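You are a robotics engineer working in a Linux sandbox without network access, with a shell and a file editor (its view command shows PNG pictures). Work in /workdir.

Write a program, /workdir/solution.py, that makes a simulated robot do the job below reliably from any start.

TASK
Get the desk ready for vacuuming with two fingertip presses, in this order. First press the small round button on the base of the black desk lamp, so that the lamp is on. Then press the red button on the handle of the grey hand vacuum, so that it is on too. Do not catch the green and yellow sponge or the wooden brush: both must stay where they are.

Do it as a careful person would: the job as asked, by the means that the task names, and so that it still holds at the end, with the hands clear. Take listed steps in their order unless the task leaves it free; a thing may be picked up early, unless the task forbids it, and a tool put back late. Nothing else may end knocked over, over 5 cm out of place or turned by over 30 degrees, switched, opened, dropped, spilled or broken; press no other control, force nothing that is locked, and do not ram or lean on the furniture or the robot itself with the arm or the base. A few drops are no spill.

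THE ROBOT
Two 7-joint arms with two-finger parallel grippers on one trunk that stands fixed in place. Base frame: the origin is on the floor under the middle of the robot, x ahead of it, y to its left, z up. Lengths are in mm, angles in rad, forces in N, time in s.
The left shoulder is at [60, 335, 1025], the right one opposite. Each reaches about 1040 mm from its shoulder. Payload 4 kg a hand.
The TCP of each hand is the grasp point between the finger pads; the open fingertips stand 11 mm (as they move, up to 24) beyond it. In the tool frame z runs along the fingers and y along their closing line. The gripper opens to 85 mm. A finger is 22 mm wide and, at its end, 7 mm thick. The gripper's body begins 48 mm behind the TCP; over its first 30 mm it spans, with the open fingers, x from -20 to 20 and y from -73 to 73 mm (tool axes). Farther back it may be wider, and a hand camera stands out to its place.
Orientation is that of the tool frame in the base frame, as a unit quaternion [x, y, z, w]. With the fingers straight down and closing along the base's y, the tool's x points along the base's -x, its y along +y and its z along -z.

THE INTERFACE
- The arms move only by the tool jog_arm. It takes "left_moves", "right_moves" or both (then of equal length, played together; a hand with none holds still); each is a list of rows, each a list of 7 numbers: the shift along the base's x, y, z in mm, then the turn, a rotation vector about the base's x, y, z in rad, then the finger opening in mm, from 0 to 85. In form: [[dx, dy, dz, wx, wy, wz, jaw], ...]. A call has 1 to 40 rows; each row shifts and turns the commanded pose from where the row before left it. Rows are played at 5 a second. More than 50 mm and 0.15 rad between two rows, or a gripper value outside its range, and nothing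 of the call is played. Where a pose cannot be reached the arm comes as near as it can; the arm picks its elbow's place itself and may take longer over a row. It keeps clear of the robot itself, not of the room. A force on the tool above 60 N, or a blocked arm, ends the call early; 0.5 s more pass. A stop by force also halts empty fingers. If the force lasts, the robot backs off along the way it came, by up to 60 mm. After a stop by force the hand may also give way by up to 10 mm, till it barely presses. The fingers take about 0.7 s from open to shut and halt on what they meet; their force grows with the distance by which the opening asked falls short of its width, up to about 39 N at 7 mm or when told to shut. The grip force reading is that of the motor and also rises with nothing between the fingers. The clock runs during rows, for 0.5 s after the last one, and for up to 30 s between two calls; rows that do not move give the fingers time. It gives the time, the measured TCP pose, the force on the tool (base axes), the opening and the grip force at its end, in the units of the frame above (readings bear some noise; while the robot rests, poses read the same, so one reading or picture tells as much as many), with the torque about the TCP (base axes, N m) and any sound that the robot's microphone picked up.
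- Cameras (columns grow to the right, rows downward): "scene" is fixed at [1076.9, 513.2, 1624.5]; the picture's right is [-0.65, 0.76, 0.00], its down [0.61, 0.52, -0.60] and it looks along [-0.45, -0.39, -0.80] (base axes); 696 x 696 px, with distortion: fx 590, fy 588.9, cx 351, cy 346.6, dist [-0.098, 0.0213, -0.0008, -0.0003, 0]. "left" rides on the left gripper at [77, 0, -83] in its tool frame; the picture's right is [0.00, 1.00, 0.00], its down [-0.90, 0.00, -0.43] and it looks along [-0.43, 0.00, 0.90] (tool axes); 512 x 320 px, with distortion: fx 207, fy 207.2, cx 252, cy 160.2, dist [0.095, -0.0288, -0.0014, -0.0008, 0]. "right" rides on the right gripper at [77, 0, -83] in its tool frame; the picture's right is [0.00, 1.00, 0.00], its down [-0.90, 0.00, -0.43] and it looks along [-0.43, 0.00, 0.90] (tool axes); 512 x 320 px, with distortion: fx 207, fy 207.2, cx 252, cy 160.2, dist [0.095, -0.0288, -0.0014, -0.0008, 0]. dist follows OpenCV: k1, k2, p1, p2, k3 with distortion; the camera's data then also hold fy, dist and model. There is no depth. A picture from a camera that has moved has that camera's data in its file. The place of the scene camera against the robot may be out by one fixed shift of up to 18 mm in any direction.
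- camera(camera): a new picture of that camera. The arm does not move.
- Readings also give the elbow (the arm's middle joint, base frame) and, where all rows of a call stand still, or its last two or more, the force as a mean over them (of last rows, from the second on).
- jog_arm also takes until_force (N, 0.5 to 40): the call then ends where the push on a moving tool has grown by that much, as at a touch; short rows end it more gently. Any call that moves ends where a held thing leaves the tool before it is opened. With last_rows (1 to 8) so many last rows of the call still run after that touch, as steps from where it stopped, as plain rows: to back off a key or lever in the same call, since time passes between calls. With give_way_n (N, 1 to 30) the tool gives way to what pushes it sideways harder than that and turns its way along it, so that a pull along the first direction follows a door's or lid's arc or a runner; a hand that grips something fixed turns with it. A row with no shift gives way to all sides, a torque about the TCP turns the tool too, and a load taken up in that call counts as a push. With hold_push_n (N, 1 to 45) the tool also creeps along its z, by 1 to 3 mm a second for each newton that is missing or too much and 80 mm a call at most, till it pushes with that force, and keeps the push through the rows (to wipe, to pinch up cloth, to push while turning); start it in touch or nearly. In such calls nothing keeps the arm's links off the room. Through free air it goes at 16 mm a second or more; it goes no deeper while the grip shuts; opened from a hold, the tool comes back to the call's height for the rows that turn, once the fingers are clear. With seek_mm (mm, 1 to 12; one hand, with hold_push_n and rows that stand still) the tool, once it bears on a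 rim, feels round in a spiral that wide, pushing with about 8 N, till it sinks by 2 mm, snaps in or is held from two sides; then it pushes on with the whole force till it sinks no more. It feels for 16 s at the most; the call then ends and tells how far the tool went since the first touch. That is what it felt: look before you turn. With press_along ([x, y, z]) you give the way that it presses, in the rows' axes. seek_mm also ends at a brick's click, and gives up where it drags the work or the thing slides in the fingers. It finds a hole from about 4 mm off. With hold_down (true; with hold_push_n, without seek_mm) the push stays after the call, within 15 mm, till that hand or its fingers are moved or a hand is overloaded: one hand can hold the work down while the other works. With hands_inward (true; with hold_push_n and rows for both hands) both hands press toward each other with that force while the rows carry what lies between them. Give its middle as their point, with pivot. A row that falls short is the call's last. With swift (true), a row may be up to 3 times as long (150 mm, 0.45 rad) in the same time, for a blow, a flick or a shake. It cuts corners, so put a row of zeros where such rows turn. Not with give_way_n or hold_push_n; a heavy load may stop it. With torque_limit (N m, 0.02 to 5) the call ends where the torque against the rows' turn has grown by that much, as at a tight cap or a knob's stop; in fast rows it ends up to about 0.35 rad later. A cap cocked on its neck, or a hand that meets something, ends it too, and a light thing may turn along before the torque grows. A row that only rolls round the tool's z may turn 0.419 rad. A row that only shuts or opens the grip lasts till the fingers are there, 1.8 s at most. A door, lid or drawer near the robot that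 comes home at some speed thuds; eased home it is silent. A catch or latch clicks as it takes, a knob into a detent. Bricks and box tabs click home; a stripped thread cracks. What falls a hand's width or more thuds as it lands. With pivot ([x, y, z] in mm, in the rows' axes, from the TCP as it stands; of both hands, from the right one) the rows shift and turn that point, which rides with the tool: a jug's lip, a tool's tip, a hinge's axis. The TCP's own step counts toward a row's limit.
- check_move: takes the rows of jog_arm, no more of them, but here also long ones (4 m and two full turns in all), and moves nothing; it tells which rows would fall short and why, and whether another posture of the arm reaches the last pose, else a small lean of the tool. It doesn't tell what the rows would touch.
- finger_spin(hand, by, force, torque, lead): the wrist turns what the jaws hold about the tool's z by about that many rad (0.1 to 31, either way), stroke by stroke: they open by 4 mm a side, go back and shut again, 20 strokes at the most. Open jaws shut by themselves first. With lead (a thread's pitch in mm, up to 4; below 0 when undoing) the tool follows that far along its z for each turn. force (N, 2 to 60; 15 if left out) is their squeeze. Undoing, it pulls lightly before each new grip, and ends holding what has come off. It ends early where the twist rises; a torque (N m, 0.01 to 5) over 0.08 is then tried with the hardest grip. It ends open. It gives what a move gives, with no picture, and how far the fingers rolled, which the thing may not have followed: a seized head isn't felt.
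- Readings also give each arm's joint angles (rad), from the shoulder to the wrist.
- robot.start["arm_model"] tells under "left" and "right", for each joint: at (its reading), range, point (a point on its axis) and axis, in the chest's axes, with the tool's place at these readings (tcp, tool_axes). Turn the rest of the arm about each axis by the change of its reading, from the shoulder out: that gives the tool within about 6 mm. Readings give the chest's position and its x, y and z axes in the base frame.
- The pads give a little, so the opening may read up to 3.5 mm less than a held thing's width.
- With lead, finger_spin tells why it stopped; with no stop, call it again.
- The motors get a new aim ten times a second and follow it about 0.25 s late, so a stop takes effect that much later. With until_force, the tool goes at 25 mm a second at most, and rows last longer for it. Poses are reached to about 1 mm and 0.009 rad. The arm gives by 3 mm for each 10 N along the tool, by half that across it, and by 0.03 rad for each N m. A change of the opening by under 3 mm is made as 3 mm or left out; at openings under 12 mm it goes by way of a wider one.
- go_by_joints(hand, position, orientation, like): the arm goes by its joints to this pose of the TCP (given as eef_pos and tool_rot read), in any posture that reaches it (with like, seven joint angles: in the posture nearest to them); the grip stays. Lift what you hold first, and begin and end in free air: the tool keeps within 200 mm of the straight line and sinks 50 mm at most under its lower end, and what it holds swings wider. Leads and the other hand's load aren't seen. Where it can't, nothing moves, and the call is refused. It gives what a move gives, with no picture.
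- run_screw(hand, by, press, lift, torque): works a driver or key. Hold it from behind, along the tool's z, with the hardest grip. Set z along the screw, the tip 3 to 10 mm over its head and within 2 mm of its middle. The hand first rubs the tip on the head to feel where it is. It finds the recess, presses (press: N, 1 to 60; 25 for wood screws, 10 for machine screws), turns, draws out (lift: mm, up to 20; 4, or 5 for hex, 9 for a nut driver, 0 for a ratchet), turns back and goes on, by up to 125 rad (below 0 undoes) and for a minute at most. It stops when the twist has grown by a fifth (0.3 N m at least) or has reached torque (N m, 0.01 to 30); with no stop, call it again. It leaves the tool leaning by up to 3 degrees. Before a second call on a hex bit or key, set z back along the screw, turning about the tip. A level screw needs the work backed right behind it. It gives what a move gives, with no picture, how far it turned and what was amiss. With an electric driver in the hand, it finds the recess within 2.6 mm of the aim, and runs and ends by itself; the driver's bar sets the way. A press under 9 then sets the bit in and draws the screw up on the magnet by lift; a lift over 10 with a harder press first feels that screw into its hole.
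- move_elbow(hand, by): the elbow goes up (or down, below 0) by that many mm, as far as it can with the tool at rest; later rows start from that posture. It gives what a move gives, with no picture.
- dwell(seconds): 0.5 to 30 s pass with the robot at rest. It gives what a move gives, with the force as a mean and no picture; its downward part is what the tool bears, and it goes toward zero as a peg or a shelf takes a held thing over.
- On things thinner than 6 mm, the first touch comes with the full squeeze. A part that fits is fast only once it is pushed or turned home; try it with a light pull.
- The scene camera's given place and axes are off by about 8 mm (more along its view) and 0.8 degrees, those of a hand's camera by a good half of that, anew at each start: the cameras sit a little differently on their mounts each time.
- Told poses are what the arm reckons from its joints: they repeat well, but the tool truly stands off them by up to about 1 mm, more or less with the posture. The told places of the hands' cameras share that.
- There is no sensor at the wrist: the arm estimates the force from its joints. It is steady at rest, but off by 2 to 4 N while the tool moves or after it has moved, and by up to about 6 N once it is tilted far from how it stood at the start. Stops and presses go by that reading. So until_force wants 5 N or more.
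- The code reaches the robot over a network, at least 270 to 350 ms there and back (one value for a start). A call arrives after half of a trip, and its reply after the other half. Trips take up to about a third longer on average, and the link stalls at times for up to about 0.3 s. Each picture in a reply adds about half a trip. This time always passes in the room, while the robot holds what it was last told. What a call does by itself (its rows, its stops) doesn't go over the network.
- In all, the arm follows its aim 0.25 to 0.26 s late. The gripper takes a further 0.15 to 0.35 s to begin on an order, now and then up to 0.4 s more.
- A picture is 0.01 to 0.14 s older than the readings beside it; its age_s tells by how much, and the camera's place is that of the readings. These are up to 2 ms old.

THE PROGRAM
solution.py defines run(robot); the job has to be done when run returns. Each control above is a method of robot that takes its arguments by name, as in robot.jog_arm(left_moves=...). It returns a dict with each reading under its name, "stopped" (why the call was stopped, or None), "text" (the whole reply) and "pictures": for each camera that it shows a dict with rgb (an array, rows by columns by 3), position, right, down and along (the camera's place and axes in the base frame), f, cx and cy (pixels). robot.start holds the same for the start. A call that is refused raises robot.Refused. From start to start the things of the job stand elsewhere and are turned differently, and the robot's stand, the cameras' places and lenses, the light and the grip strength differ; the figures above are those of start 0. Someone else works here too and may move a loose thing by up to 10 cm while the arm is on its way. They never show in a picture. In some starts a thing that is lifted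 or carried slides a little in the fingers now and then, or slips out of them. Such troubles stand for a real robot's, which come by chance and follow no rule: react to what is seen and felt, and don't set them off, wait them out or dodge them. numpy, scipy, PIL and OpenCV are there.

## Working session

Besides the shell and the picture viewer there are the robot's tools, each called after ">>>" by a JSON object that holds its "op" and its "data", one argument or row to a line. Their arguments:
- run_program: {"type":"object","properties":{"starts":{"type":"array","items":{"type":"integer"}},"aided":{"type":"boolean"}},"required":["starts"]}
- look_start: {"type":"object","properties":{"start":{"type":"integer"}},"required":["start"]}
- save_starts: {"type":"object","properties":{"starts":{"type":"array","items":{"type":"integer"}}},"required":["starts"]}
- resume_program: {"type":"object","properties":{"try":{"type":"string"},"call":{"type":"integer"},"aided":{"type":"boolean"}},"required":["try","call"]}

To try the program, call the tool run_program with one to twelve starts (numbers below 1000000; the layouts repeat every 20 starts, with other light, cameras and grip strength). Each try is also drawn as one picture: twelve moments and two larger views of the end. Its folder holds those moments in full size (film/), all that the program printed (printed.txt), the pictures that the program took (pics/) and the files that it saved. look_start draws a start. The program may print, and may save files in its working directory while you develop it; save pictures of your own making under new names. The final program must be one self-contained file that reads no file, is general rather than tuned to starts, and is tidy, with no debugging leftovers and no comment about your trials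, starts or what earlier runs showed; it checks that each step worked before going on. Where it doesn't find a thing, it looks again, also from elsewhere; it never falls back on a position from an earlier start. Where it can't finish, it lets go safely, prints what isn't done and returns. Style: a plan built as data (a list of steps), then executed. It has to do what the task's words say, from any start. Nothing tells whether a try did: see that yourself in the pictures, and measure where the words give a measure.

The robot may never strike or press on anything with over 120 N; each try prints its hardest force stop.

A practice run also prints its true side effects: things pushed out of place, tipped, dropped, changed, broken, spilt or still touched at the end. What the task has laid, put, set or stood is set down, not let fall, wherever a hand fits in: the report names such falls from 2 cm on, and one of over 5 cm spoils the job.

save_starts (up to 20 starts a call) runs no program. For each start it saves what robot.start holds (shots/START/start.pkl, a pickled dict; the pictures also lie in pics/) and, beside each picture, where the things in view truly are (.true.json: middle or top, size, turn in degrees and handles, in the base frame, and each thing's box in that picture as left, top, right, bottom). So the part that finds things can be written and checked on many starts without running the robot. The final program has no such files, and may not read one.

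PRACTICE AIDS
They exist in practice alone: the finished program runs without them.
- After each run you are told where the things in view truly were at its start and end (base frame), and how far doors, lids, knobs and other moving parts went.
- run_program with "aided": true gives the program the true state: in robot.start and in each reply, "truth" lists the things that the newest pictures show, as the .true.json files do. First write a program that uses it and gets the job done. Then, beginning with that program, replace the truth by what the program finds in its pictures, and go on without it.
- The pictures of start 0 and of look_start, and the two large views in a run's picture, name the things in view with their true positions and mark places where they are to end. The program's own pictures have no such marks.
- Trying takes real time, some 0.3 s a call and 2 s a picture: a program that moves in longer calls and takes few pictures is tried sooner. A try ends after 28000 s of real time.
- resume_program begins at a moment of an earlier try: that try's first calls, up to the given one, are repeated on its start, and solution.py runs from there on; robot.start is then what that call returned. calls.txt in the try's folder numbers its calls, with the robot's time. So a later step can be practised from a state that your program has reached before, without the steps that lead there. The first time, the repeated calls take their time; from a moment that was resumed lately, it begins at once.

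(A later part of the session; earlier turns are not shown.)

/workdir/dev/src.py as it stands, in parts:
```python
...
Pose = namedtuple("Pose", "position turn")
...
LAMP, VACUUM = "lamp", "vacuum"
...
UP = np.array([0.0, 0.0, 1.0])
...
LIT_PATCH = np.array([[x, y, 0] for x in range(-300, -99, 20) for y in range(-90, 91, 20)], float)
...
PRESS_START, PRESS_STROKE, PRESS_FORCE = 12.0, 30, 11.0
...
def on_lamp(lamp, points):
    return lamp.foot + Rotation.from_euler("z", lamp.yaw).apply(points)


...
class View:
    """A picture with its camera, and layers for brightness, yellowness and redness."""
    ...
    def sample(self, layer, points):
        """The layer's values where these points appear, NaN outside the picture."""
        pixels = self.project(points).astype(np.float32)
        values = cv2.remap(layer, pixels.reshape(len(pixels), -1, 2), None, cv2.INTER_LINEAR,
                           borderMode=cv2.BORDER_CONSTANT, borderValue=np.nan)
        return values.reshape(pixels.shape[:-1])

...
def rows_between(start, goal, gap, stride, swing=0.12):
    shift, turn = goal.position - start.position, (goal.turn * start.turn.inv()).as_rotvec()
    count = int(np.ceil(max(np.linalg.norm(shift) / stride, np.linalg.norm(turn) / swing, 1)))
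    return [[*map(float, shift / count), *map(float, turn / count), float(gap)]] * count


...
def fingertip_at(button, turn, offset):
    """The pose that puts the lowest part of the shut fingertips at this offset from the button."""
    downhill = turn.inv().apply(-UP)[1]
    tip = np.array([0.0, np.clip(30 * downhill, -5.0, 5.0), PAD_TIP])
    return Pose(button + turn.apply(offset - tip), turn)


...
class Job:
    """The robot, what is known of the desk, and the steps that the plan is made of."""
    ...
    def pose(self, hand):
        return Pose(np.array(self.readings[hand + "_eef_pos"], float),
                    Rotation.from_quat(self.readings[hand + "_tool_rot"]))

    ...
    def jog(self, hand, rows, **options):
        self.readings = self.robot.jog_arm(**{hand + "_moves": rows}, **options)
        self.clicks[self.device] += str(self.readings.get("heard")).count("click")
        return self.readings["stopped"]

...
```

View /workdir/runs/011_start129/film.png

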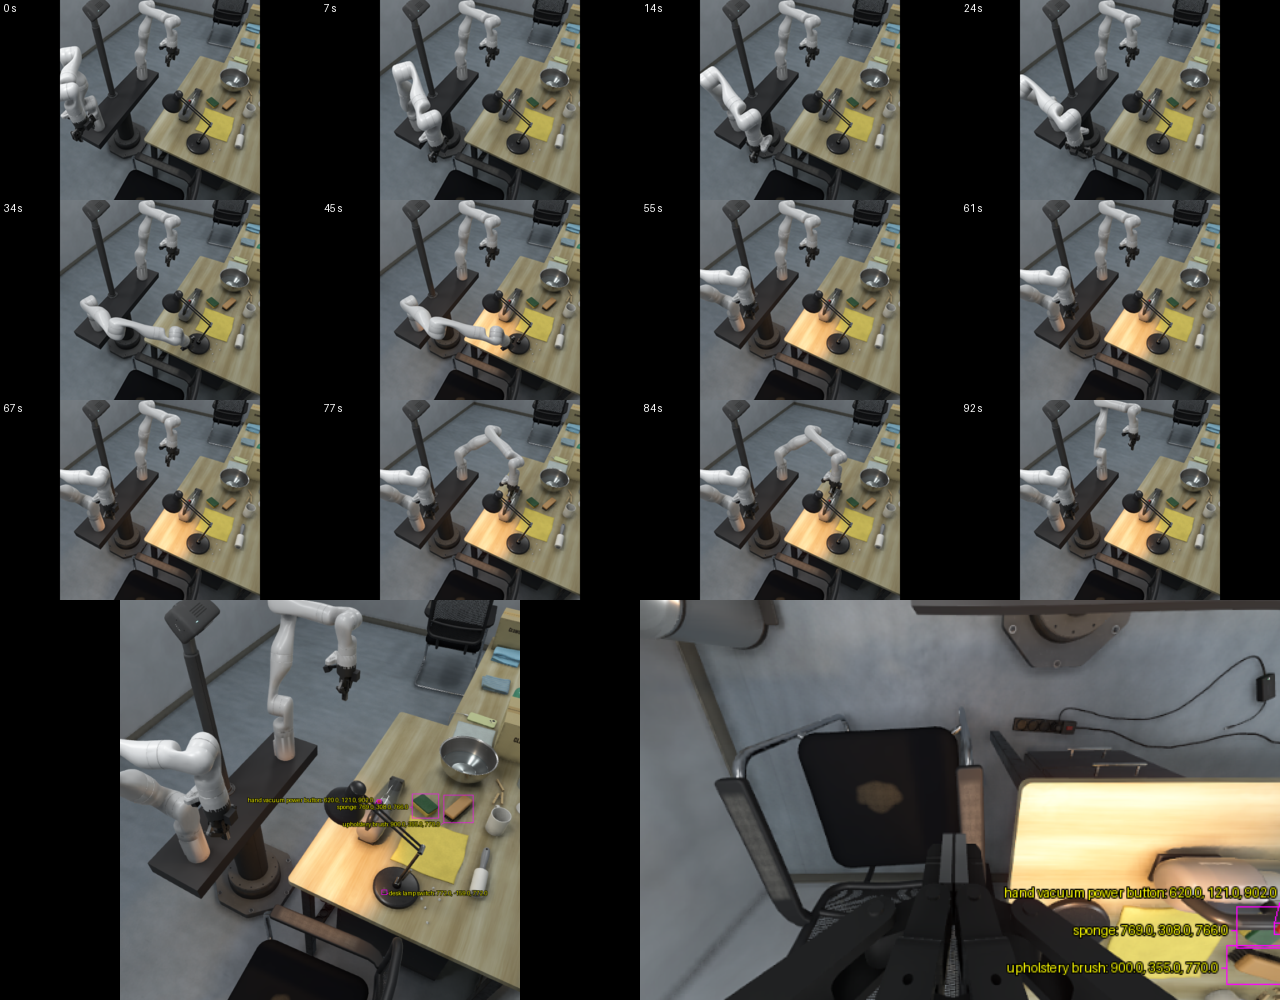

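>>> {"op": "run_program", "data": {
  "starts": [132,133,134,135,136,137,138,139,145,1269,20411,777306]
}}

```text
start 132: the program ran to its end; ended at 83 s after 49 calls; force stops 0; side effects: none; picture: runs/012_start132/film.png
truly, at the start (base frame, mm): desk lamp switch middle [772.0, -159.0, 772.0], slid to -0.0 (shut 0.0, open 2.0); hand vacuum power button middle [620.0, 121.0, 902.0], slid to -0.0 (shut 0.0, open 2.0); sponge middle [739.0, 293.0, 766.0]; upholstery brush middle [872.0, 359.0, 770.0], turned -98.0 degrees; hand vacuum middle [620.0, 201.0, 826.0], turned -90.0 degrees
truly, at the end (base frame, mm): desk lamp switch middle [772.0, -159.0, 772.0], slid to -0.0 (shut 0.0, open 2.0); hand vacuum power button middle [620.0, 121.0, 902.0], slid to -0.0 (shut 0.0, open 2.0); sponge middle [739.0, 293.0, 766.0]; upholstery brush middle [872.0, 359.0, 770.0], turned -98.0 degrees
truly, parts that move: desk lamp switch slides from 0 (shut) to 2 (open) mm: -0 at the start, -0 to 2 on the way, -0 at the end; hand vacuum power button slides from 0 (shut) to 2 (open) mm: -0 at the start, -0 to 1.7 on the way, -0 at the end
The lamp and the vacuum are on, and the hands are clear.

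start 133: the program ran to its end; ended at 79 s after 49 calls; force stops 0; side effects: none; picture: runs/012_start133/film.png
truly, at the start (base frame, mm): desk lamp switch middle [722.0, -159.0, 772.0], slid to -0.0 (shut 0.0, open 2.0); hand vacuum power button middle [570.0, 121.0, 902.0], slid to -0.0 (shut 0.0, open 2.0); sponge middle [711.0, 317.0, 766.0]; upholstery brush middle [866.0, 350.0, 770.0], turned -66.0 degrees; hand vacuum middle [570.0, 201.0, 826.0], turned -90.0 degrees; desk lamp middle [650.0, -113.0, 978.0], turned -90.0 degrees
truly, at the end (base frame, mm): desk lamp switch middle [722.0, -159.0, 772.0], slid to -0.0 (shut 0.0, open 2.0); hand vacuum power button middle [570.0, 121.0, 902.0], slid to -0.0 (shut 0.0, open 2.0); sponge middle [711.0, 317.0, 766.0]; upholstery brush middle [866.0, 350.0, 770.0], turned -66.0 degrees
truly, parts that move: desk lamp switch slides from 0 (shut) to 2 (open) mm: -0 at the start, -0 to 1.9 on the way, -0 at the end; hand vacuum power button slides from 0 (shut) to 2 (open) mm: -0 at the start, -0 to 1.8 on the way, -0 at the end
The lamp and the vacuum are on, and the hands are clear.

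start 134: the program ran to its end; ended at 81 s after 49 calls; force stops 0; side effects: none; picture: runs/012_start134/film.png
truly, at the start (base frame, mm): desk lamp switch middle [772.0, -159.0, 772.0], slid to -0.0 (shut 0.0, open 2.0); hand vacuum power button middle [620.0, 121.0, 902.0], slid to -0.0 (shut 0.0, open 2.0); sponge middle [743.0, 338.0, 766.0]; upholstery brush middle [869.0, 337.0, 770.0], turned 90.0 degrees; desk lamp middle [700.0, -113.0, 978.0], turned -90.0 degrees; hand vacuum middle [620.0, 201.0, 826.0], turned -90.0 degrees
truly, at the end (base frame, mm): desk lamp switch middle [772.0, -159.0, 772.0], slid to -0.0 (shut 0.0, open 2.0); hand vacuum power button middle [620.0, 121.0, 902.0], slid to -0.0 (shut 0.0, open 2.0); sponge middle [743.0, 338.0, 766.0]; upholstery brush middle [869.0, 337.0, 770.0], turned 90.0 degrees
truly, parts that move: desk lamp switch slides from 0 (shut) to 2 (open) mm: -0 at the start, -0 to 2 on the way, -0 at the end; hand vacuum power button slides from 0 (shut) to 2 (open) mm: -0 at the start, -0 to 1.8 on the way, -0 at the end
The lamp and the vacuum are on, and the hands are clear.

start 135: the program ran to its end; ended at 78 s after 49 calls; force stops 0; side effects: none; picture: runs/012_start135/film.png
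truly, at the start (base frame, mm): desk lamp switch middle [722.0, -159.0, 772.0], slid to -0.0 (shut 0.0, open 2.0); hand vacuum power button middle [570.0, 121.0, 902.0], slid to -0.0 (shut 0.0, open 2.0); sponge middle [693.0, 352.0, 766.0]; upholstery brush middle [839.0, 351.0, 770.0], turned -119.0 degrees; hand vacuum middle [570.0, 201.0, 826.0], turned -90.0 degrees; desk lamp middle [650.0, -113.0, 978.0], turned -90.0 degrees
truly, at the end (base frame, mm): desk lamp switch middle [722.0, -159.0, 772.0], slid to -0.0 (shut 0.0, open 2.0); hand vacuum power button middle [570.0, 121.0, 902.0], slid to -0.0 (shut 0.0, open 2.0); sponge middle [693.0, 352.0, 766.0]; upholstery brush middle [839.0, 351.0, 770.0], turned -119.0 degrees
truly, parts that move: desk lamp switch slides from 0 (shut) to 2 (open) mm: -0 at the start, -0 to 2 on the way, -0 at the end; hand vacuum power button slides from 0 (shut) to 2 (open) mm: -0 at the start, -0 to 1.7 on the way, -0 at the end
The lamp and the vacuum are on, and the hands are clear.

start 136: the program ran to its end; ended at 80 s after 49 calls; force stops 0; side effects: none; picture: runs/012_start136/film.png
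truly, at the start (base frame, mm): desk lamp switch middle [672.0, -209.0, 772.0], slid to -0.0 (shut 0.0, open 2.0); hand vacuum power button middle [520.0, 71.0, 902.0], slid to -0.0 (shut 0.0, open 2.0); sponge middle [650.0, 272.0, 766.0]; upholstery brush middle [780.0, 310.0, 770.0], turned -103.0 degrees; hand vacuum middle [520.0, 151.0, 826.0], turned -90.0 degrees; desk lamp middle [600.0, -163.0, 978.0], turned -90.0 degrees
truly, at the end (base frame, mm): desk lamp switch middle [672.0, -209.0, 772.0], slid to -0.0 (shut 0.0, open 2.0); hand vacuum power button middle [520.0, 71.0, 902.0], slid to -0.0 (shut 0.0, open 2.0); sponge middle [650.0, 272.0, 766.0]; upholstery brush middle [780.0, 310.0, 770.0], turned -103.0 degrees
truly, parts that move: desk lamp switch slides from 0 (shut) to 2 (open) mm: -0 at the start, -0 to 2 on the way, -0 at the end; hand vacuum power button slides from 0 (shut) to 2 (open) mm: -0 at the start, -0 to 1.8 on the way, -0 at the end
The lamp and the vacuum are on, and the hands are clear.

start 137: the program ran to its end; ended at 81 s after 49 calls; force stops 0; side effects: none; picture: runs/012_start137/film.png
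truly, at the start (base frame, mm): desk lamp switch middle [722.0, -209.0, 772.0], slid to -0.0 (shut 0.0, open 2.0); hand vacuum power button middle [570.0, 71.0, 902.0], slid to -0.0 (shut 0.0, open 2.0); sponge middle [696.0, 324.0, 766.0]; upholstery brush middle [835.0, 295.0, 770.0], turned -93.0 degrees; hand vacuum middle [570.0, 151.0, 826.0], turned -90.0 degrees; desk lamp middle [650.0, -163.0, 978.0], turned -90.0 degrees
truly, at the end (base frame, mm): desk lamp switch middle [722.0, -209.0, 772.0], slid to -0.0 (shut 0.0, open 2.0); hand vacuum power button middle [570.0, 71.0, 902.0], slid to -0.0 (shut 0.0, open 2.0); sponge middle [696.0, 324.0, 766.0]; upholstery brush middle [835.0, 295.0, 770.0], turned -93.0 degrees
truly, parts that move: desk lamp switch slides from 0 (shut) to 2 (open) mm: -0 at the start, -0 to 2 on the way, -0 at the end; hand vacuum power button slides from 0 (shut) to 2 (open) mm: -0 at the start, -0 to 1.4 on the way, -0 at the end
The lamp and the vacuum are on, and the hands are clear.

start 138: the program ran to its end; ended at 81 s after 49 calls; force stops 0; side effects: none; picture: runs/012_start138/film.png
truly, at the start (base frame, mm): desk lamp switch middle [722.0, -109.0, 772.0], slid to -0.0 (shut 0.0, open 2.0); hand vacuum power button middle [570.0, 171.0, 902.0], slid to -0.0 (shut 0.0, open 2.0); sponge middle [727.0, 421.0, 766.0]; upholstery brush middle [853.0, 364.0, 770.0], turned 4.0 degrees; hand vacuum middle [570.0, 251.0, 826.0], turned -90.0 degrees; desk lamp middle [650.0, -63.0, 978.0], turned -90.0 degrees
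truly, at the end (base frame, mm): desk lamp switch middle [722.0, -109.0, 772.0], slid to -0.0 (shut 0.0, open 2.0); hand vacuum power button middle [570.0, 171.0, 902.0], slid to -0.0 (shut 0.0, open 2.0); sponge middle [727.0, 421.0, 766.0]; upholstery brush middle [853.0, 364.0, 770.0], turned 4.0 degrees; hand vacuum middle [570.0, 251.0, 826.0], turned -90.0 degrees
truly, parts that move: desk lamp switch slides from 0 (shut) to 2 (open) mm: -0 at the start, -0 to 2 on the way, -0 at the end; hand vacuum power button slides from 0 (shut) to 2 (open) mm: -0 at the start, -0 to 1.9 on the way, -0 at the end
The lamp and the vacuum are on, and the hands are clear.

start 139: the program ran to its end; ended at 81 s after 49 calls; force stops 0; side effects: none; picture: runs/012_start139/film.png
truly, at the start (base frame, mm): desk lamp switch middle [672.0, -159.0, 772.0], slid to -0.0 (shut 0.0, open 2.0); hand vacuum power button middle [520.0, 121.0, 902.0], slid to -0.0 (shut 0.0, open 2.0); sponge middle [653.0, 387.0, 766.0]; upholstery brush middle [771.0, 348.0, 770.0], turned -73.0 degrees; hand vacuum middle [520.0, 201.0, 826.0], turned -90.0 degrees; desk lamp middle [600.0, -113.0, 978.0], turned -90.0 degrees
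truly, at the end (base frame, mm): desk lamp switch middle [672.0, -159.0, 772.0], slid to -0.0 (shut 0.0, open 2.0); hand vacuum power button middle [520.0, 121.0, 902.0], slid to -0.0 (shut 0.0, open 2.0); sponge middle [653.0, 387.0, 766.0]; upholstery brush middle [771.0, 348.0, 770.0], turned -73.0 degrees; hand vacuum middle [520.0, 201.0, 826.0], turned -90.0 degrees
truly, parts that move: desk lamp switch slides from 0 (shut) to 2 (open) mm: -0 at the start, -0 to 2 on the way, -0 at the end; hand vacuum power button slides from 0 (shut) to 2 (open) mm: -0 at the start, -0 to 1.7 on the way, -0 at the end
The lamp and the vacuum are on, and the hands are clear.

start 145: the program ran to its end; ended at 83 s after 49 calls; force stops 0; side effects: none; picture: runs/012_start145/film.png
truly, at the start (base frame, mm): desk lamp switch middle [772.0, -159.0, 772.0], slid to -0.0 (shut 0.0, open 2.0); hand vacuum power button middle [620.0, 121.0, 902.0], slid to -0.0 (shut 0.0, open 2.0); sponge middle [745.0, 396.0, 766.0]; upholstery brush middle [916.0, 328.0, 770.0], turned -98.0 degrees; hand vacuum middle [620.0, 201.0, 826.0], turned -90.0 degrees
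truly, at the end (base frame, mm): desk lamp switch middle [772.0, -159.0, 772.0], slid to -0.0 (shut 0.0, open 2.0); hand vacuum power button middle [620.0, 121.0, 902.0], slid to -0.0 (shut 0.0, open 2.0); sponge middle [745.0, 396.0, 766.0]; upholstery brush middle [916.0, 328.0, 770.0], turned -98.0 degrees
truly, parts that move: desk lamp switch slides from 0 (shut) to 2 (open) mm: -0 at the start, -0 to 2 on the way, -0 at the end; hand vacuum power button slides from 0 (shut) to 2 (open) mm: -0 at the start, -0 to 1.5 on the way, -0 at the end
The lamp and the vacuum are on, and the hands are clear.

start 1269: the program ran to its end; ended at 82 s after 49 calls; force stops 0; side effects: none; picture: runs/012_start1269/film.png
truly, at the start (base frame, mm): desk lamp switch middle [772.0, -159.0, 772.0], slid to -0.0 (shut 0.0, open 2.0); hand vacuum power button middle [620.0, 121.0, 902.0], slid to -0.0 (shut 0.0, open 2.0); sponge middle [769.0, 308.0, 766.0]; upholstery brush middle [900.0, 355.0, 770.0], turned -110.0 degrees; hand vacuum middle [620.0, 201.0, 826.0], turned -90.0 degrees; desk lamp middle [700.0, -113.0, 978.0], turned -90.0 degrees
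truly, at the end (base frame, mm): desk lamp switch middle [772.0, -159.0, 772.0], slid to -0.0 (shut 0.0, open 2.0); hand vacuum power button middle [620.0, 121.0, 902.0], slid to -0.0 (shut 0.0, open 2.0); sponge middle [769.0, 308.0, 766.0]; upholstery brush middle [900.0, 355.0, 770.0], turned -110.0 degrees
truly, parts that move: desk lamp switch slides from 0 (shut) to 2 (open) mm: -0 at the start, -0 to 2 on the way, -0 at the end; hand vacuum power button slides from 0 (shut) to 2 (open) mm: -0 at the start, -0 to 1.8 on the way, -0 at the end
The lamp and the vacuum are on, and the hands are clear.

start 20411: the program ran to its end; ended at 83 s after 49 calls; force stops 0; side effects: none; picture: runs/012_start20411/film.png
truly, at the start (base frame, mm): desk lamp switch middle [722.0, -209.0, 772.0], slid to -0.0 (shut 0.0, open 2.0); hand vacuum power button middle [570.0, 71.0, 902.0], slid to -0.0 (shut 0.0, open 2.0); sponge middle [753.0, 275.0, 766.0]; upholstery brush middle [865.0, 317.0, 770.0], turned 80.0 degrees; hand vacuum middle [570.0, 151.0, 826.0], turned -90.0 degrees; desk lamp middle [650.0, -163.0, 978.0], turned -90.0 degrees
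truly, at the end (base frame, mm): desk lamp switch middle [722.0, -209.0, 772.0], slid to -0.0 (shut 0.0, open 2.0); hand vacuum power button middle [570.0, 71.0, 902.0], slid to -0.0 (shut 0.0, open 2.0); sponge middle [753.0, 275.0, 766.0]; upholstery brush middle [865.0, 317.0, 770.0], turned 80.0 degrees
truly, parts that move: desk lamp switch slides from 0 (shut) to 2 (open) mm: -0 at the start, -0 to 2 on the way, -0 at the end; hand vacuum power button slides from 0 (shut) to 2 (open) mm: -0 at the start, -0 to 1.9 on the way, -0 at the end
The lamp and the vacuum are on, and the hands are clear.

start 777306: the program ran to its end; ended at 91 s after 52 calls; force stops 0; side effects: none; picture: runs/012_start777306/film.png
truly, at the start (base frame, mm): desk lamp switch middle [772.0, -109.0, 772.0], slid to -0.0 (shut 0.0, open 2.0); hand vacuum power button middle [620.0, 171.0, 902.0], slid to -0.0 (shut 0.0, open 2.0); sponge middle [787.0, 374.0, 766.0]; upholstery brush middle [900.0, 405.0, 770.0], turned -110.0 degrees; hand vacuum middle [620.0, 251.0, 826.0], turned -90.0 degrees
truly, at the end (base frame, mm): desk lamp switch middle [772.0, -109.0, 772.0], slid to -0.0 (shut 0.0, open 2.0); hand vacuum power button middle [620.0, 171.0, 902.0], slid to -0.0 (shut 0.0, open 2.0); sponge middle [787.0, 374.0, 766.0]; upholstery brush middle [900.0, 405.0, 770.0], turned -110.0 degrees
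truly, parts that move: desk lamp switch slides from 0 (shut) to 2 (open) mm: -0 at the start, -0 to 2 on the way, -0 at the end; hand vacuum power button slides from 0 (shut) to 2 (open) mm: -0 at the start, -0 to 1.8 on the way, -0 at the end
The lamp and the vacuum are on, and the hands are clear.
```

```bash
cd /workdir && ls runs | head -80 | tr '\n' ' '; echo; ls runs/012_start137/film; grep -il click runs/00[1-6]*/printed.txt | head; sed -n 1,80p dev/exp2.py; cat dev/tail.py
```

```text
002_start0 003_start16 006_start1 006_start11 006_start14 006_start17 006_start19 006_start2 006_start23 006_start30 006_start4 006_start5 006_start7 006_start8 007_start30 008_start100 008_start101 008_start102 008_start103 008_start104 008_start105 008_start106 008_start107 008_start108 008_start109 008_start110 008_start111 009_start101 009_start105 009_start106 009_start109 009_start112 009_start113 009_start114 009_start115 009_start116 009_start117 009_start118 009_start119 010_start24 010_start40 010_start42 010_start44 010_start48 010_start50 011_start120 011_start121 011_start122 011_start123 011_start124 011_start125 011_start126 011_start127 011_start128 011_start129 011_start130 011_start131 012_start1269 012_start132 012_start133 012_start134 012_start135 012_start136 012_start137 012_start138 012_start139 012_start145 012_start20411 012_start777306 
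00_0s.png
01_5s.png
02_9s.png
03_21s.png
04_33s.png
05_36s.png
06_44s.png
07_50s.png
08_56s.png
09_66s.png
10_73s.png
11_81s.png
runs/002_start0/printed.txt
runs/003_start16/printed.txt
runs/006_start1/printed.txt
runs/006_start11/printed.txt
runs/006_start14/printed.txt
runs/006_start17/printed.txt
runs/006_start19/printed.txt
runs/006_start2/printed.txt
runs/006_start23/printed.txt
runs/006_start30/printed.txt
import numpy as np, pickle, time
from scipy.spatial.transform import Rotation as Rot
DOWN=Rot.from_quat([0,1,0,0])
def run(robot):
    S={'r':robot.start}; log=[]
    C={h:(np.array(robot.start[h+'_eef_pos']),Rot.from_quat(robot.start[h+'_tool_rot'])) for h in('left','right')}
    def keep(r,tag,hand=None):
        if 'left_eef_pos' in r: S['r']=r
        log.append((tag,r))
        if hand: print(tag,r[hand+'_eef_pos'],r[hand+'_ft_force'],r.get('heard'),(r['stopped'] or '')[:30])
        return r
    def cam(c,tag): return keep(robot.camera(camera=c),tag)
    def go(hand,p,R,jaw,tag,step=40,**kw):
        p0,R0=C[hand]
        d=np.array(p)-p0; w=(R*R0.inv()).as_rotvec()
        n=int(max(1,np.ceil(np.linalg.norm(d)/step),np.ceil(np.linalg.norm(w)/.12)))
        rows=[[*(d/n),*(w/n),jaw]]*n
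        r=keep(robot.jog_arm(**{hand+'_moves':[list(map(float,x)) for x in rows]},**kw),tag,hand)
        C[hand]=(np.array(r[hand+'_eef_pos']) if r['stopped'] else np.array(p,float),R)
        return r
    T={t['name']:t for t in robot.start['truth']}
    b=np.array(T['desk lamp switch']['handles'][0]); v=np.array(T['hand vacuum power button']['handles'][0])
    print(b,v)
    r=robot.start; p=np.array(r['right_eef_pos'])
    go('right',[min(p[0],b[0]-380),min(p[1],b[1]-200),p[2]],DOWN,85,'back')
    R=Rot.from_rotvec([np.radians(25),0,0])*DOWN
    z=R.apply([0,0,1])
    go('right',[400,b[1]-200,1020],R,0,'a'); cam('right','R_a')
    go('right',[b[0]-40,b[1]-130,950],R,0,'b'); cam('right','R_b')
    edge=R.apply([0,-7,24])
    go('right',b-edge-z*80+[60,0,0],R,0,'c0'); cam('right','R_c0')
    go('right',b-edge-z*80,R,0,'c'); cam('right','R_c')
    go('right',b-edge-z*40,R,0,'d'); cam('right','R_d')
    go('right',b-edge-z*30+[40,0,0]+[0,-15,0],R,0,'d2'); cam('right','R_d2')
    go('right',b-edge+[0,0,20],R,0,'e'); cam('right','R_e')
    cam('scene','S_0')
    go('right',b-edge+[0,0,10],R,0,'f')
    go('right',b-edge+[0,0,-15],R,0,'press',step=1,until_force=10); cam('right','R_p')
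    go('right',b-edge-z*40,R,0,'g'); cam('right','R_g')
    go('right',[b[0]-60,b[1]-130,950],R,0,'h')
    go('right',[380,b[1]-220,1050],DOWN,0,'i')
    cam('scene','S_1')
    go('left',[v[0]-60,v[1]+30,1060],DOWN,0,'la'); cam('left','L_a')
    go('left',v+[60,0,84],DOWN,0,'lb0'); cam('left','L_b0')
    go('left',v+[0,0,64],DOWN,0,'lb'); cam('left','L_b')
    go('left',v+[0,0,34],DOWN,0,'lc'); cam('left','L_c')
    r=go('left',v+[0,0,6],DOWN,0,'ld',step=1,until_force=14); cam('left','L_p')
    print(r['text'],list(r))
    go('left',v+[0,0,64],DOWN,0,'le'); cam('left','L_e')
    go('left',v+[60,0,84],DOWN,0,'lb1'); cam('left','L_b1')
    print(keep(robot.dwell(seconds=3),'dw','left')['text'])
    go('left',[v[0]-60,v[1]+30,1060],DOWN,0,'la2'); cam('left','L_a2')
    cam('scene','S_2')
    pickle.dump(log,open('log.pkl','wb'))


import pickle as _pk
_run = run
class _Log:
    def __init__(s, robot):
        s.r = robot; s.start = robot.start; s.Refused = robot.Refused; s.log = [('start', 'start', {}, robot.start)]; s.step = ''
    def __getattr__(s, name):
        def call(**kw):
            r = getattr(s.r, name)(**kw); s.log.append((s.step, name, kw, r))
            if r.get('heard') or r.get('stopped'): print('  ', s.step, 'heard', r.get('heard'), (r.get('stopped') or '')[:32])
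            if name == 'check_move' and 'every row' not in r['text']: print('  ', s.step, r['text'][:110].replace(chr(10), ' '))
            return r
        return call
def run(robot):
    L = _Log(robot)
    for n in ('find', 'stand_off', 'approach', 'aim', 'press', 'check_light', 'check_click', 'withdraw'):
        def wrap(f, n=n):
            def g(job, dev):
                L.step = n + ':' + dev
                f(job, dev)
                if n in ('find', 'approach', 'aim'): print('  ', L.step, job.buttons[dev].round(1), 'yaw', round(float(np.degrees(job.lamp.yaw)), 1))
                if n == 'stand_off': print('  ', L.step, job.pose(job.hand).position, job.readings[job.hand + '_joint angles'][6])
                if n == 'approach': print('  ', L.step, job.hand, (job.turn * DOWN.inv()).as_euler('xyz', degrees=True).round(), job.readings[job.hand + '_joint angles'][6], job.readings[job.hand + '_elbow'])
            return g
        setattr(Job, n, wrap(getattr(Job, n)))
    try: _run(L)
    finally: _pk.dump(L.log, open('log.pkl', 'wb'))
```

View /workdir/runs/012_start137/film.png

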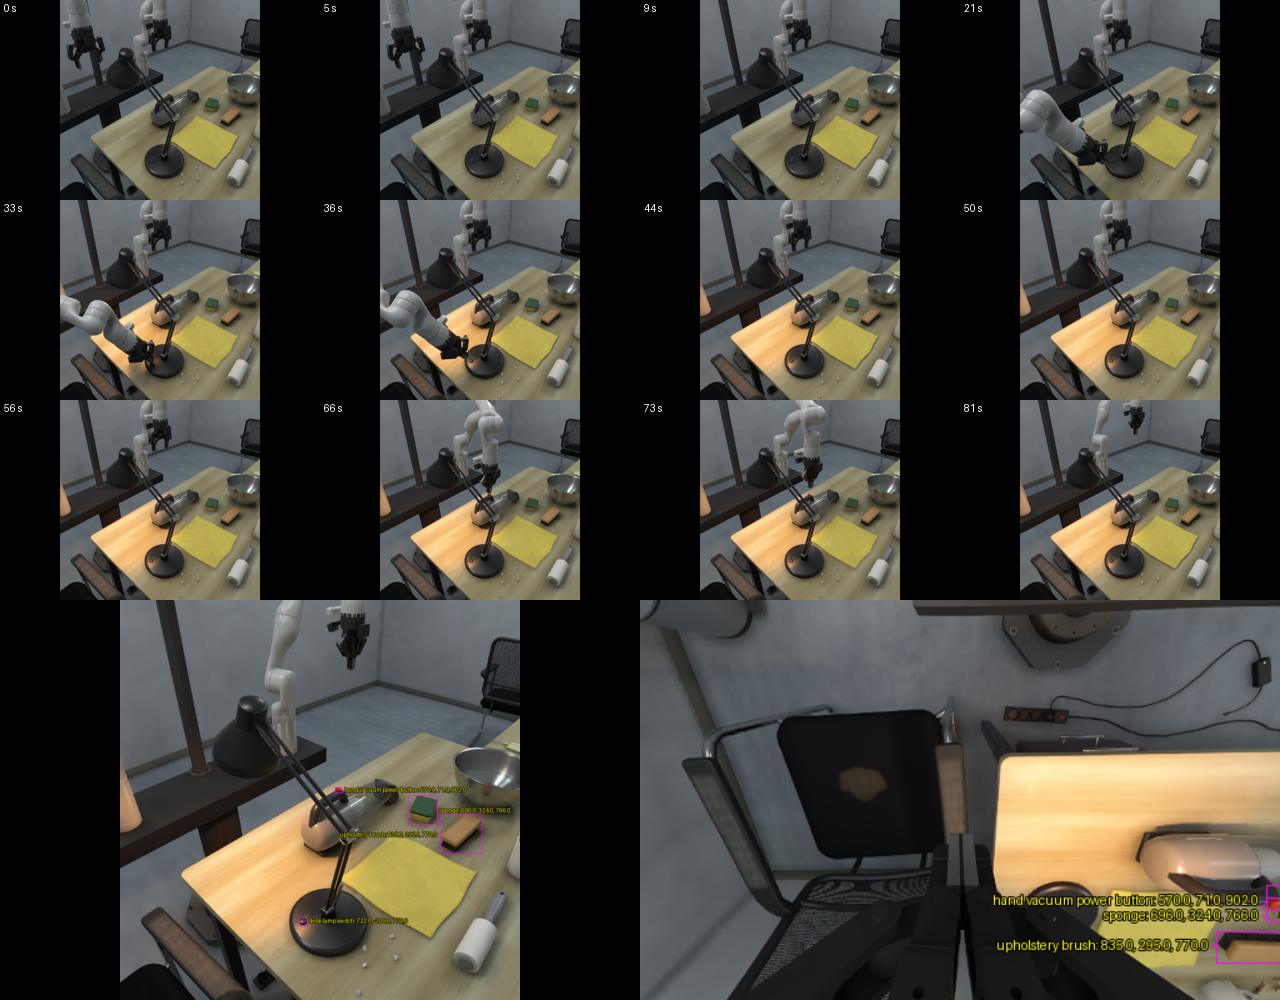

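```bash
cd /workdir && cat > dev/depth.py <<'E'


def _slow_press(job, device):
    hover = job.pose(job.hand)
    poised = fingertip_at(job.buttons[device] + 4 * UP, job.turn, np.zeros(3))
    job.jog(job.hand, rows_between(hover, poised, 0.0, 5.0), until_force=PRESS_FORCE)
    f0 = np.array(job.readings[job.hand + "_ft_force"])
    name = "desk lamp switch" if device == LAMP else "hand vacuum power button"
    patch = on_lamp(job.lamp, LIT_PATCH)
    for i in range(40):
        job.jog(job.hand, [[0, 0, -0.4, 0, 0, 0, 0]])
        r = job.readings
        f = np.array(r[job.hand + "_ft_force"]) - f0
        extra = ""
        truth = r.get("truth") or []
        if f[2] > 1.0 or i > 6:
            c = job.robot.camera(camera="scene")
            truth = c.get("truth") or truth
            v = View(c["pictures"]["scene"])
            extra = f"warmth {np.nanmean(v.sample(v.warmth, patch)):.3f} heard2 {c.get('heard')}"
        t = next((t for t in truth if t["name"] == name), None)
        print(device, i, "z", r[job.hand + "_eef_pos"][2], "f", f.round(1), "heard", r.get("heard"), extra,
              {k: v for k, v in (t or {}).items() if k not in ("name", "box", "size", "handles")})
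        if f[2] > 17:
            break
    lifted = Pose(job.pose(job.hand).position + PRESS_START * UP, job.turn)
    job.jog(job.hand, rows_between(job.pose(job.hand), lifted, 0.0, 6.0) + rows_between(lifted, hover, 0.0, 10.0))
    print(device, "lift heard", job.readings.get("heard"))


Job.press = _slow_press
MAX_SETBACKS = 0
E
cat dev/src.py dev/depth.py > solution.py
```

```text
(no output)
```

>>> {"op": "run_program", "data": {
  "starts": [137],
  "aided": true
}}

```text
start 137: the program ran to its end; ended at 192 s after 192 calls; force stops 0; side effects: none; picture: runs/013_start137/film.png
truly, at the start (base frame, mm): desk lamp switch middle [722.0, -209.0, 772.0], slid to -0.0 (shut 0.0, open 2.0); hand vacuum power button middle [570.0, 71.0, 902.0], slid to -0.0 (shut 0.0, open 2.0); sponge middle [696.0, 324.0, 766.0]; upholstery brush middle [835.0, 295.0, 770.0], turned -93.0 degrees; hand vacuum middle [570.0, 151.0, 826.0], turned -90.0 degrees; desk lamp middle [650.0, -163.0, 978.0], turned -90.0 degrees
truly, at the end (base frame, mm): desk lamp switch middle [723.0, -209.0, 772.0], slid to -0.0 (shut 0.0, open 2.0); hand vacuum power button middle [570.0, 71.0, 902.0], slid to -0.0 (shut 0.0, open 2.0); sponge middle [696.0, 324.0, 766.0]; upholstery brush middle [835.0, 295.0, 770.0], turned -93.0 degrees
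truly, parts that move: desk lamp switch slides from 0 (shut) to 2 (open) mm: -0 at the start, -0 to 2 on the way, -0 at the end; hand vacuum power button slides from 0 (shut) to 2 (open) mm: -0 at the start, -0 to 2 on the way, -0 at the end
 heard None warmth 0.553 heard2 None {'centre': [570.0, 70.0, 900.0], 'moves': 'slides', 'axis': [0.0, -0.01, -1.0], 'now': 2.0, 'shut_open': [0.0, 2.0]}
vacuum 26 z 925.8 f [-0.3 -0.1 12.9] heard None warmth 0.553 heard2 None {'centre': [570.0, 70.0, 900.0], 'moves': 'slides', 'axis': [0.0, -0.01, -1.0], 'now': 2.0, 'shut_open': [0.0, 2.0]}
vacuum 27 z 925.8 f [-0.2 -0.2 12.9] heard None warmth 0.552 heard2 None {'centre': [570.0, 70.0, 900.0], 'moves': 'slides', 'axis': [0.0, -0.01, -1.0], 'now': 2.0, 'shut_open': [0.0, 2.0]}
vacuum 28 z 925.8 f [-0.2 -0.1 12.9] heard None warmth 0.553 heard2 None {'centre': [570.0, 69.0, 900.0], 'moves': 'slides', 'axis': [0.0, -0.01, -1.0], 'now': 2.0, 'shut_open': [0.0, 2.0]}
vacuum 29 z 925.7 f [ 0.1  0.  13.5] heard None warmth 0.553 heard2 None {'centre': [570.0, 69.0, 900.0], 'moves': 'slides', 'axis': [0.0, -0.01, -1.0], 'now': 2.0, 'shut_open': [0.0, 2.0]}
vacuum 30 z 925.7 f [ 0.1  0.  13.5] heard None warmth 0.553 heard2 None {'centre': [570.0, 69.0, 900.0], 'moves': 'slides', 'axis': [0.0, -0.01, -1.0], 'now': 2.0, 'shut_open': [0.0, 2.0]}
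vacuum 31 z 925.4 f [-1.6  0.  15.6] heard None warmth 0.553 heard2 None {'centre': [570.0, 69.0, 900.0], 'moves': 'slides', 'axis': [0.0, 0.0, -1.0], 'now': 2.0, 'shut_open': [0.0, 2.0]}
vacuum 32 z 925.3 f [-1.6  0.  15.5] heard None warmth 0.554 heard2 None {'centre': [570.0, 69.0, 900.0], 'moves': 'slides', 'axis': [0.0, 0.0, -1.0], 'now': 2.0, 'shut_open': [0.0, 2.0]}
vacuum 33 z 925.3 f [-1.5 -0.1 15.6] heard None warmth 0.553 heard2 None {'centre': [570.0, 69.0, 900.0], 'moves': 'slides', 'axis': [0.0, 0.0, -1.0], 'now': 2.0, 'shut_open': [0.0, 2.0]}
vacuum 34 z 925.3 f [-1.  -0.5 16.6] heard None warmth 0.553 heard2 None {'centre': [570.0, 69.0, 900.0], 'moves': 'slides', 'axis': [0.0, 0.0, -1.0], 'now': 2.0, 'shut_open': [0.0, 2.0]}
vacuum 35 z 925.3 f [-1.  -0.5 16.6] heard None warmth 0.553 heard2 None {'centre': [570.0, 69.0, 900.0], 'moves': 'slides', 'axis': [0.0, 0.0, -1.0], 'now': 2.0, 'shut_open': [0.0, 2.0]}
vacuum 36 z 925.3 f [-0.9 -0.6 16.5] heard None warmth 0.553 heard2 None {'centre': [570.0, 69.0, 900.0], 'moves': 'slides', 'axis': [0.0, 0.0, -1.0], 'now': 2.0, 'shut_open': [0.0, 2.0]}
vacuum 37 z 925.2 f [-1.1 -0.9 17.5] heard None warmth 0.553 heard2 None {'centre': [570.0, 68.0, 900.0], 'moves': 'slides', 'axis': [0.0, 0.0, -1.0], 'now': 2.0, 'shut_open': [0.0, 2.0]}
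vacuum lift heard None
The lamp and the vacuum are on, and the hands are clear.
```

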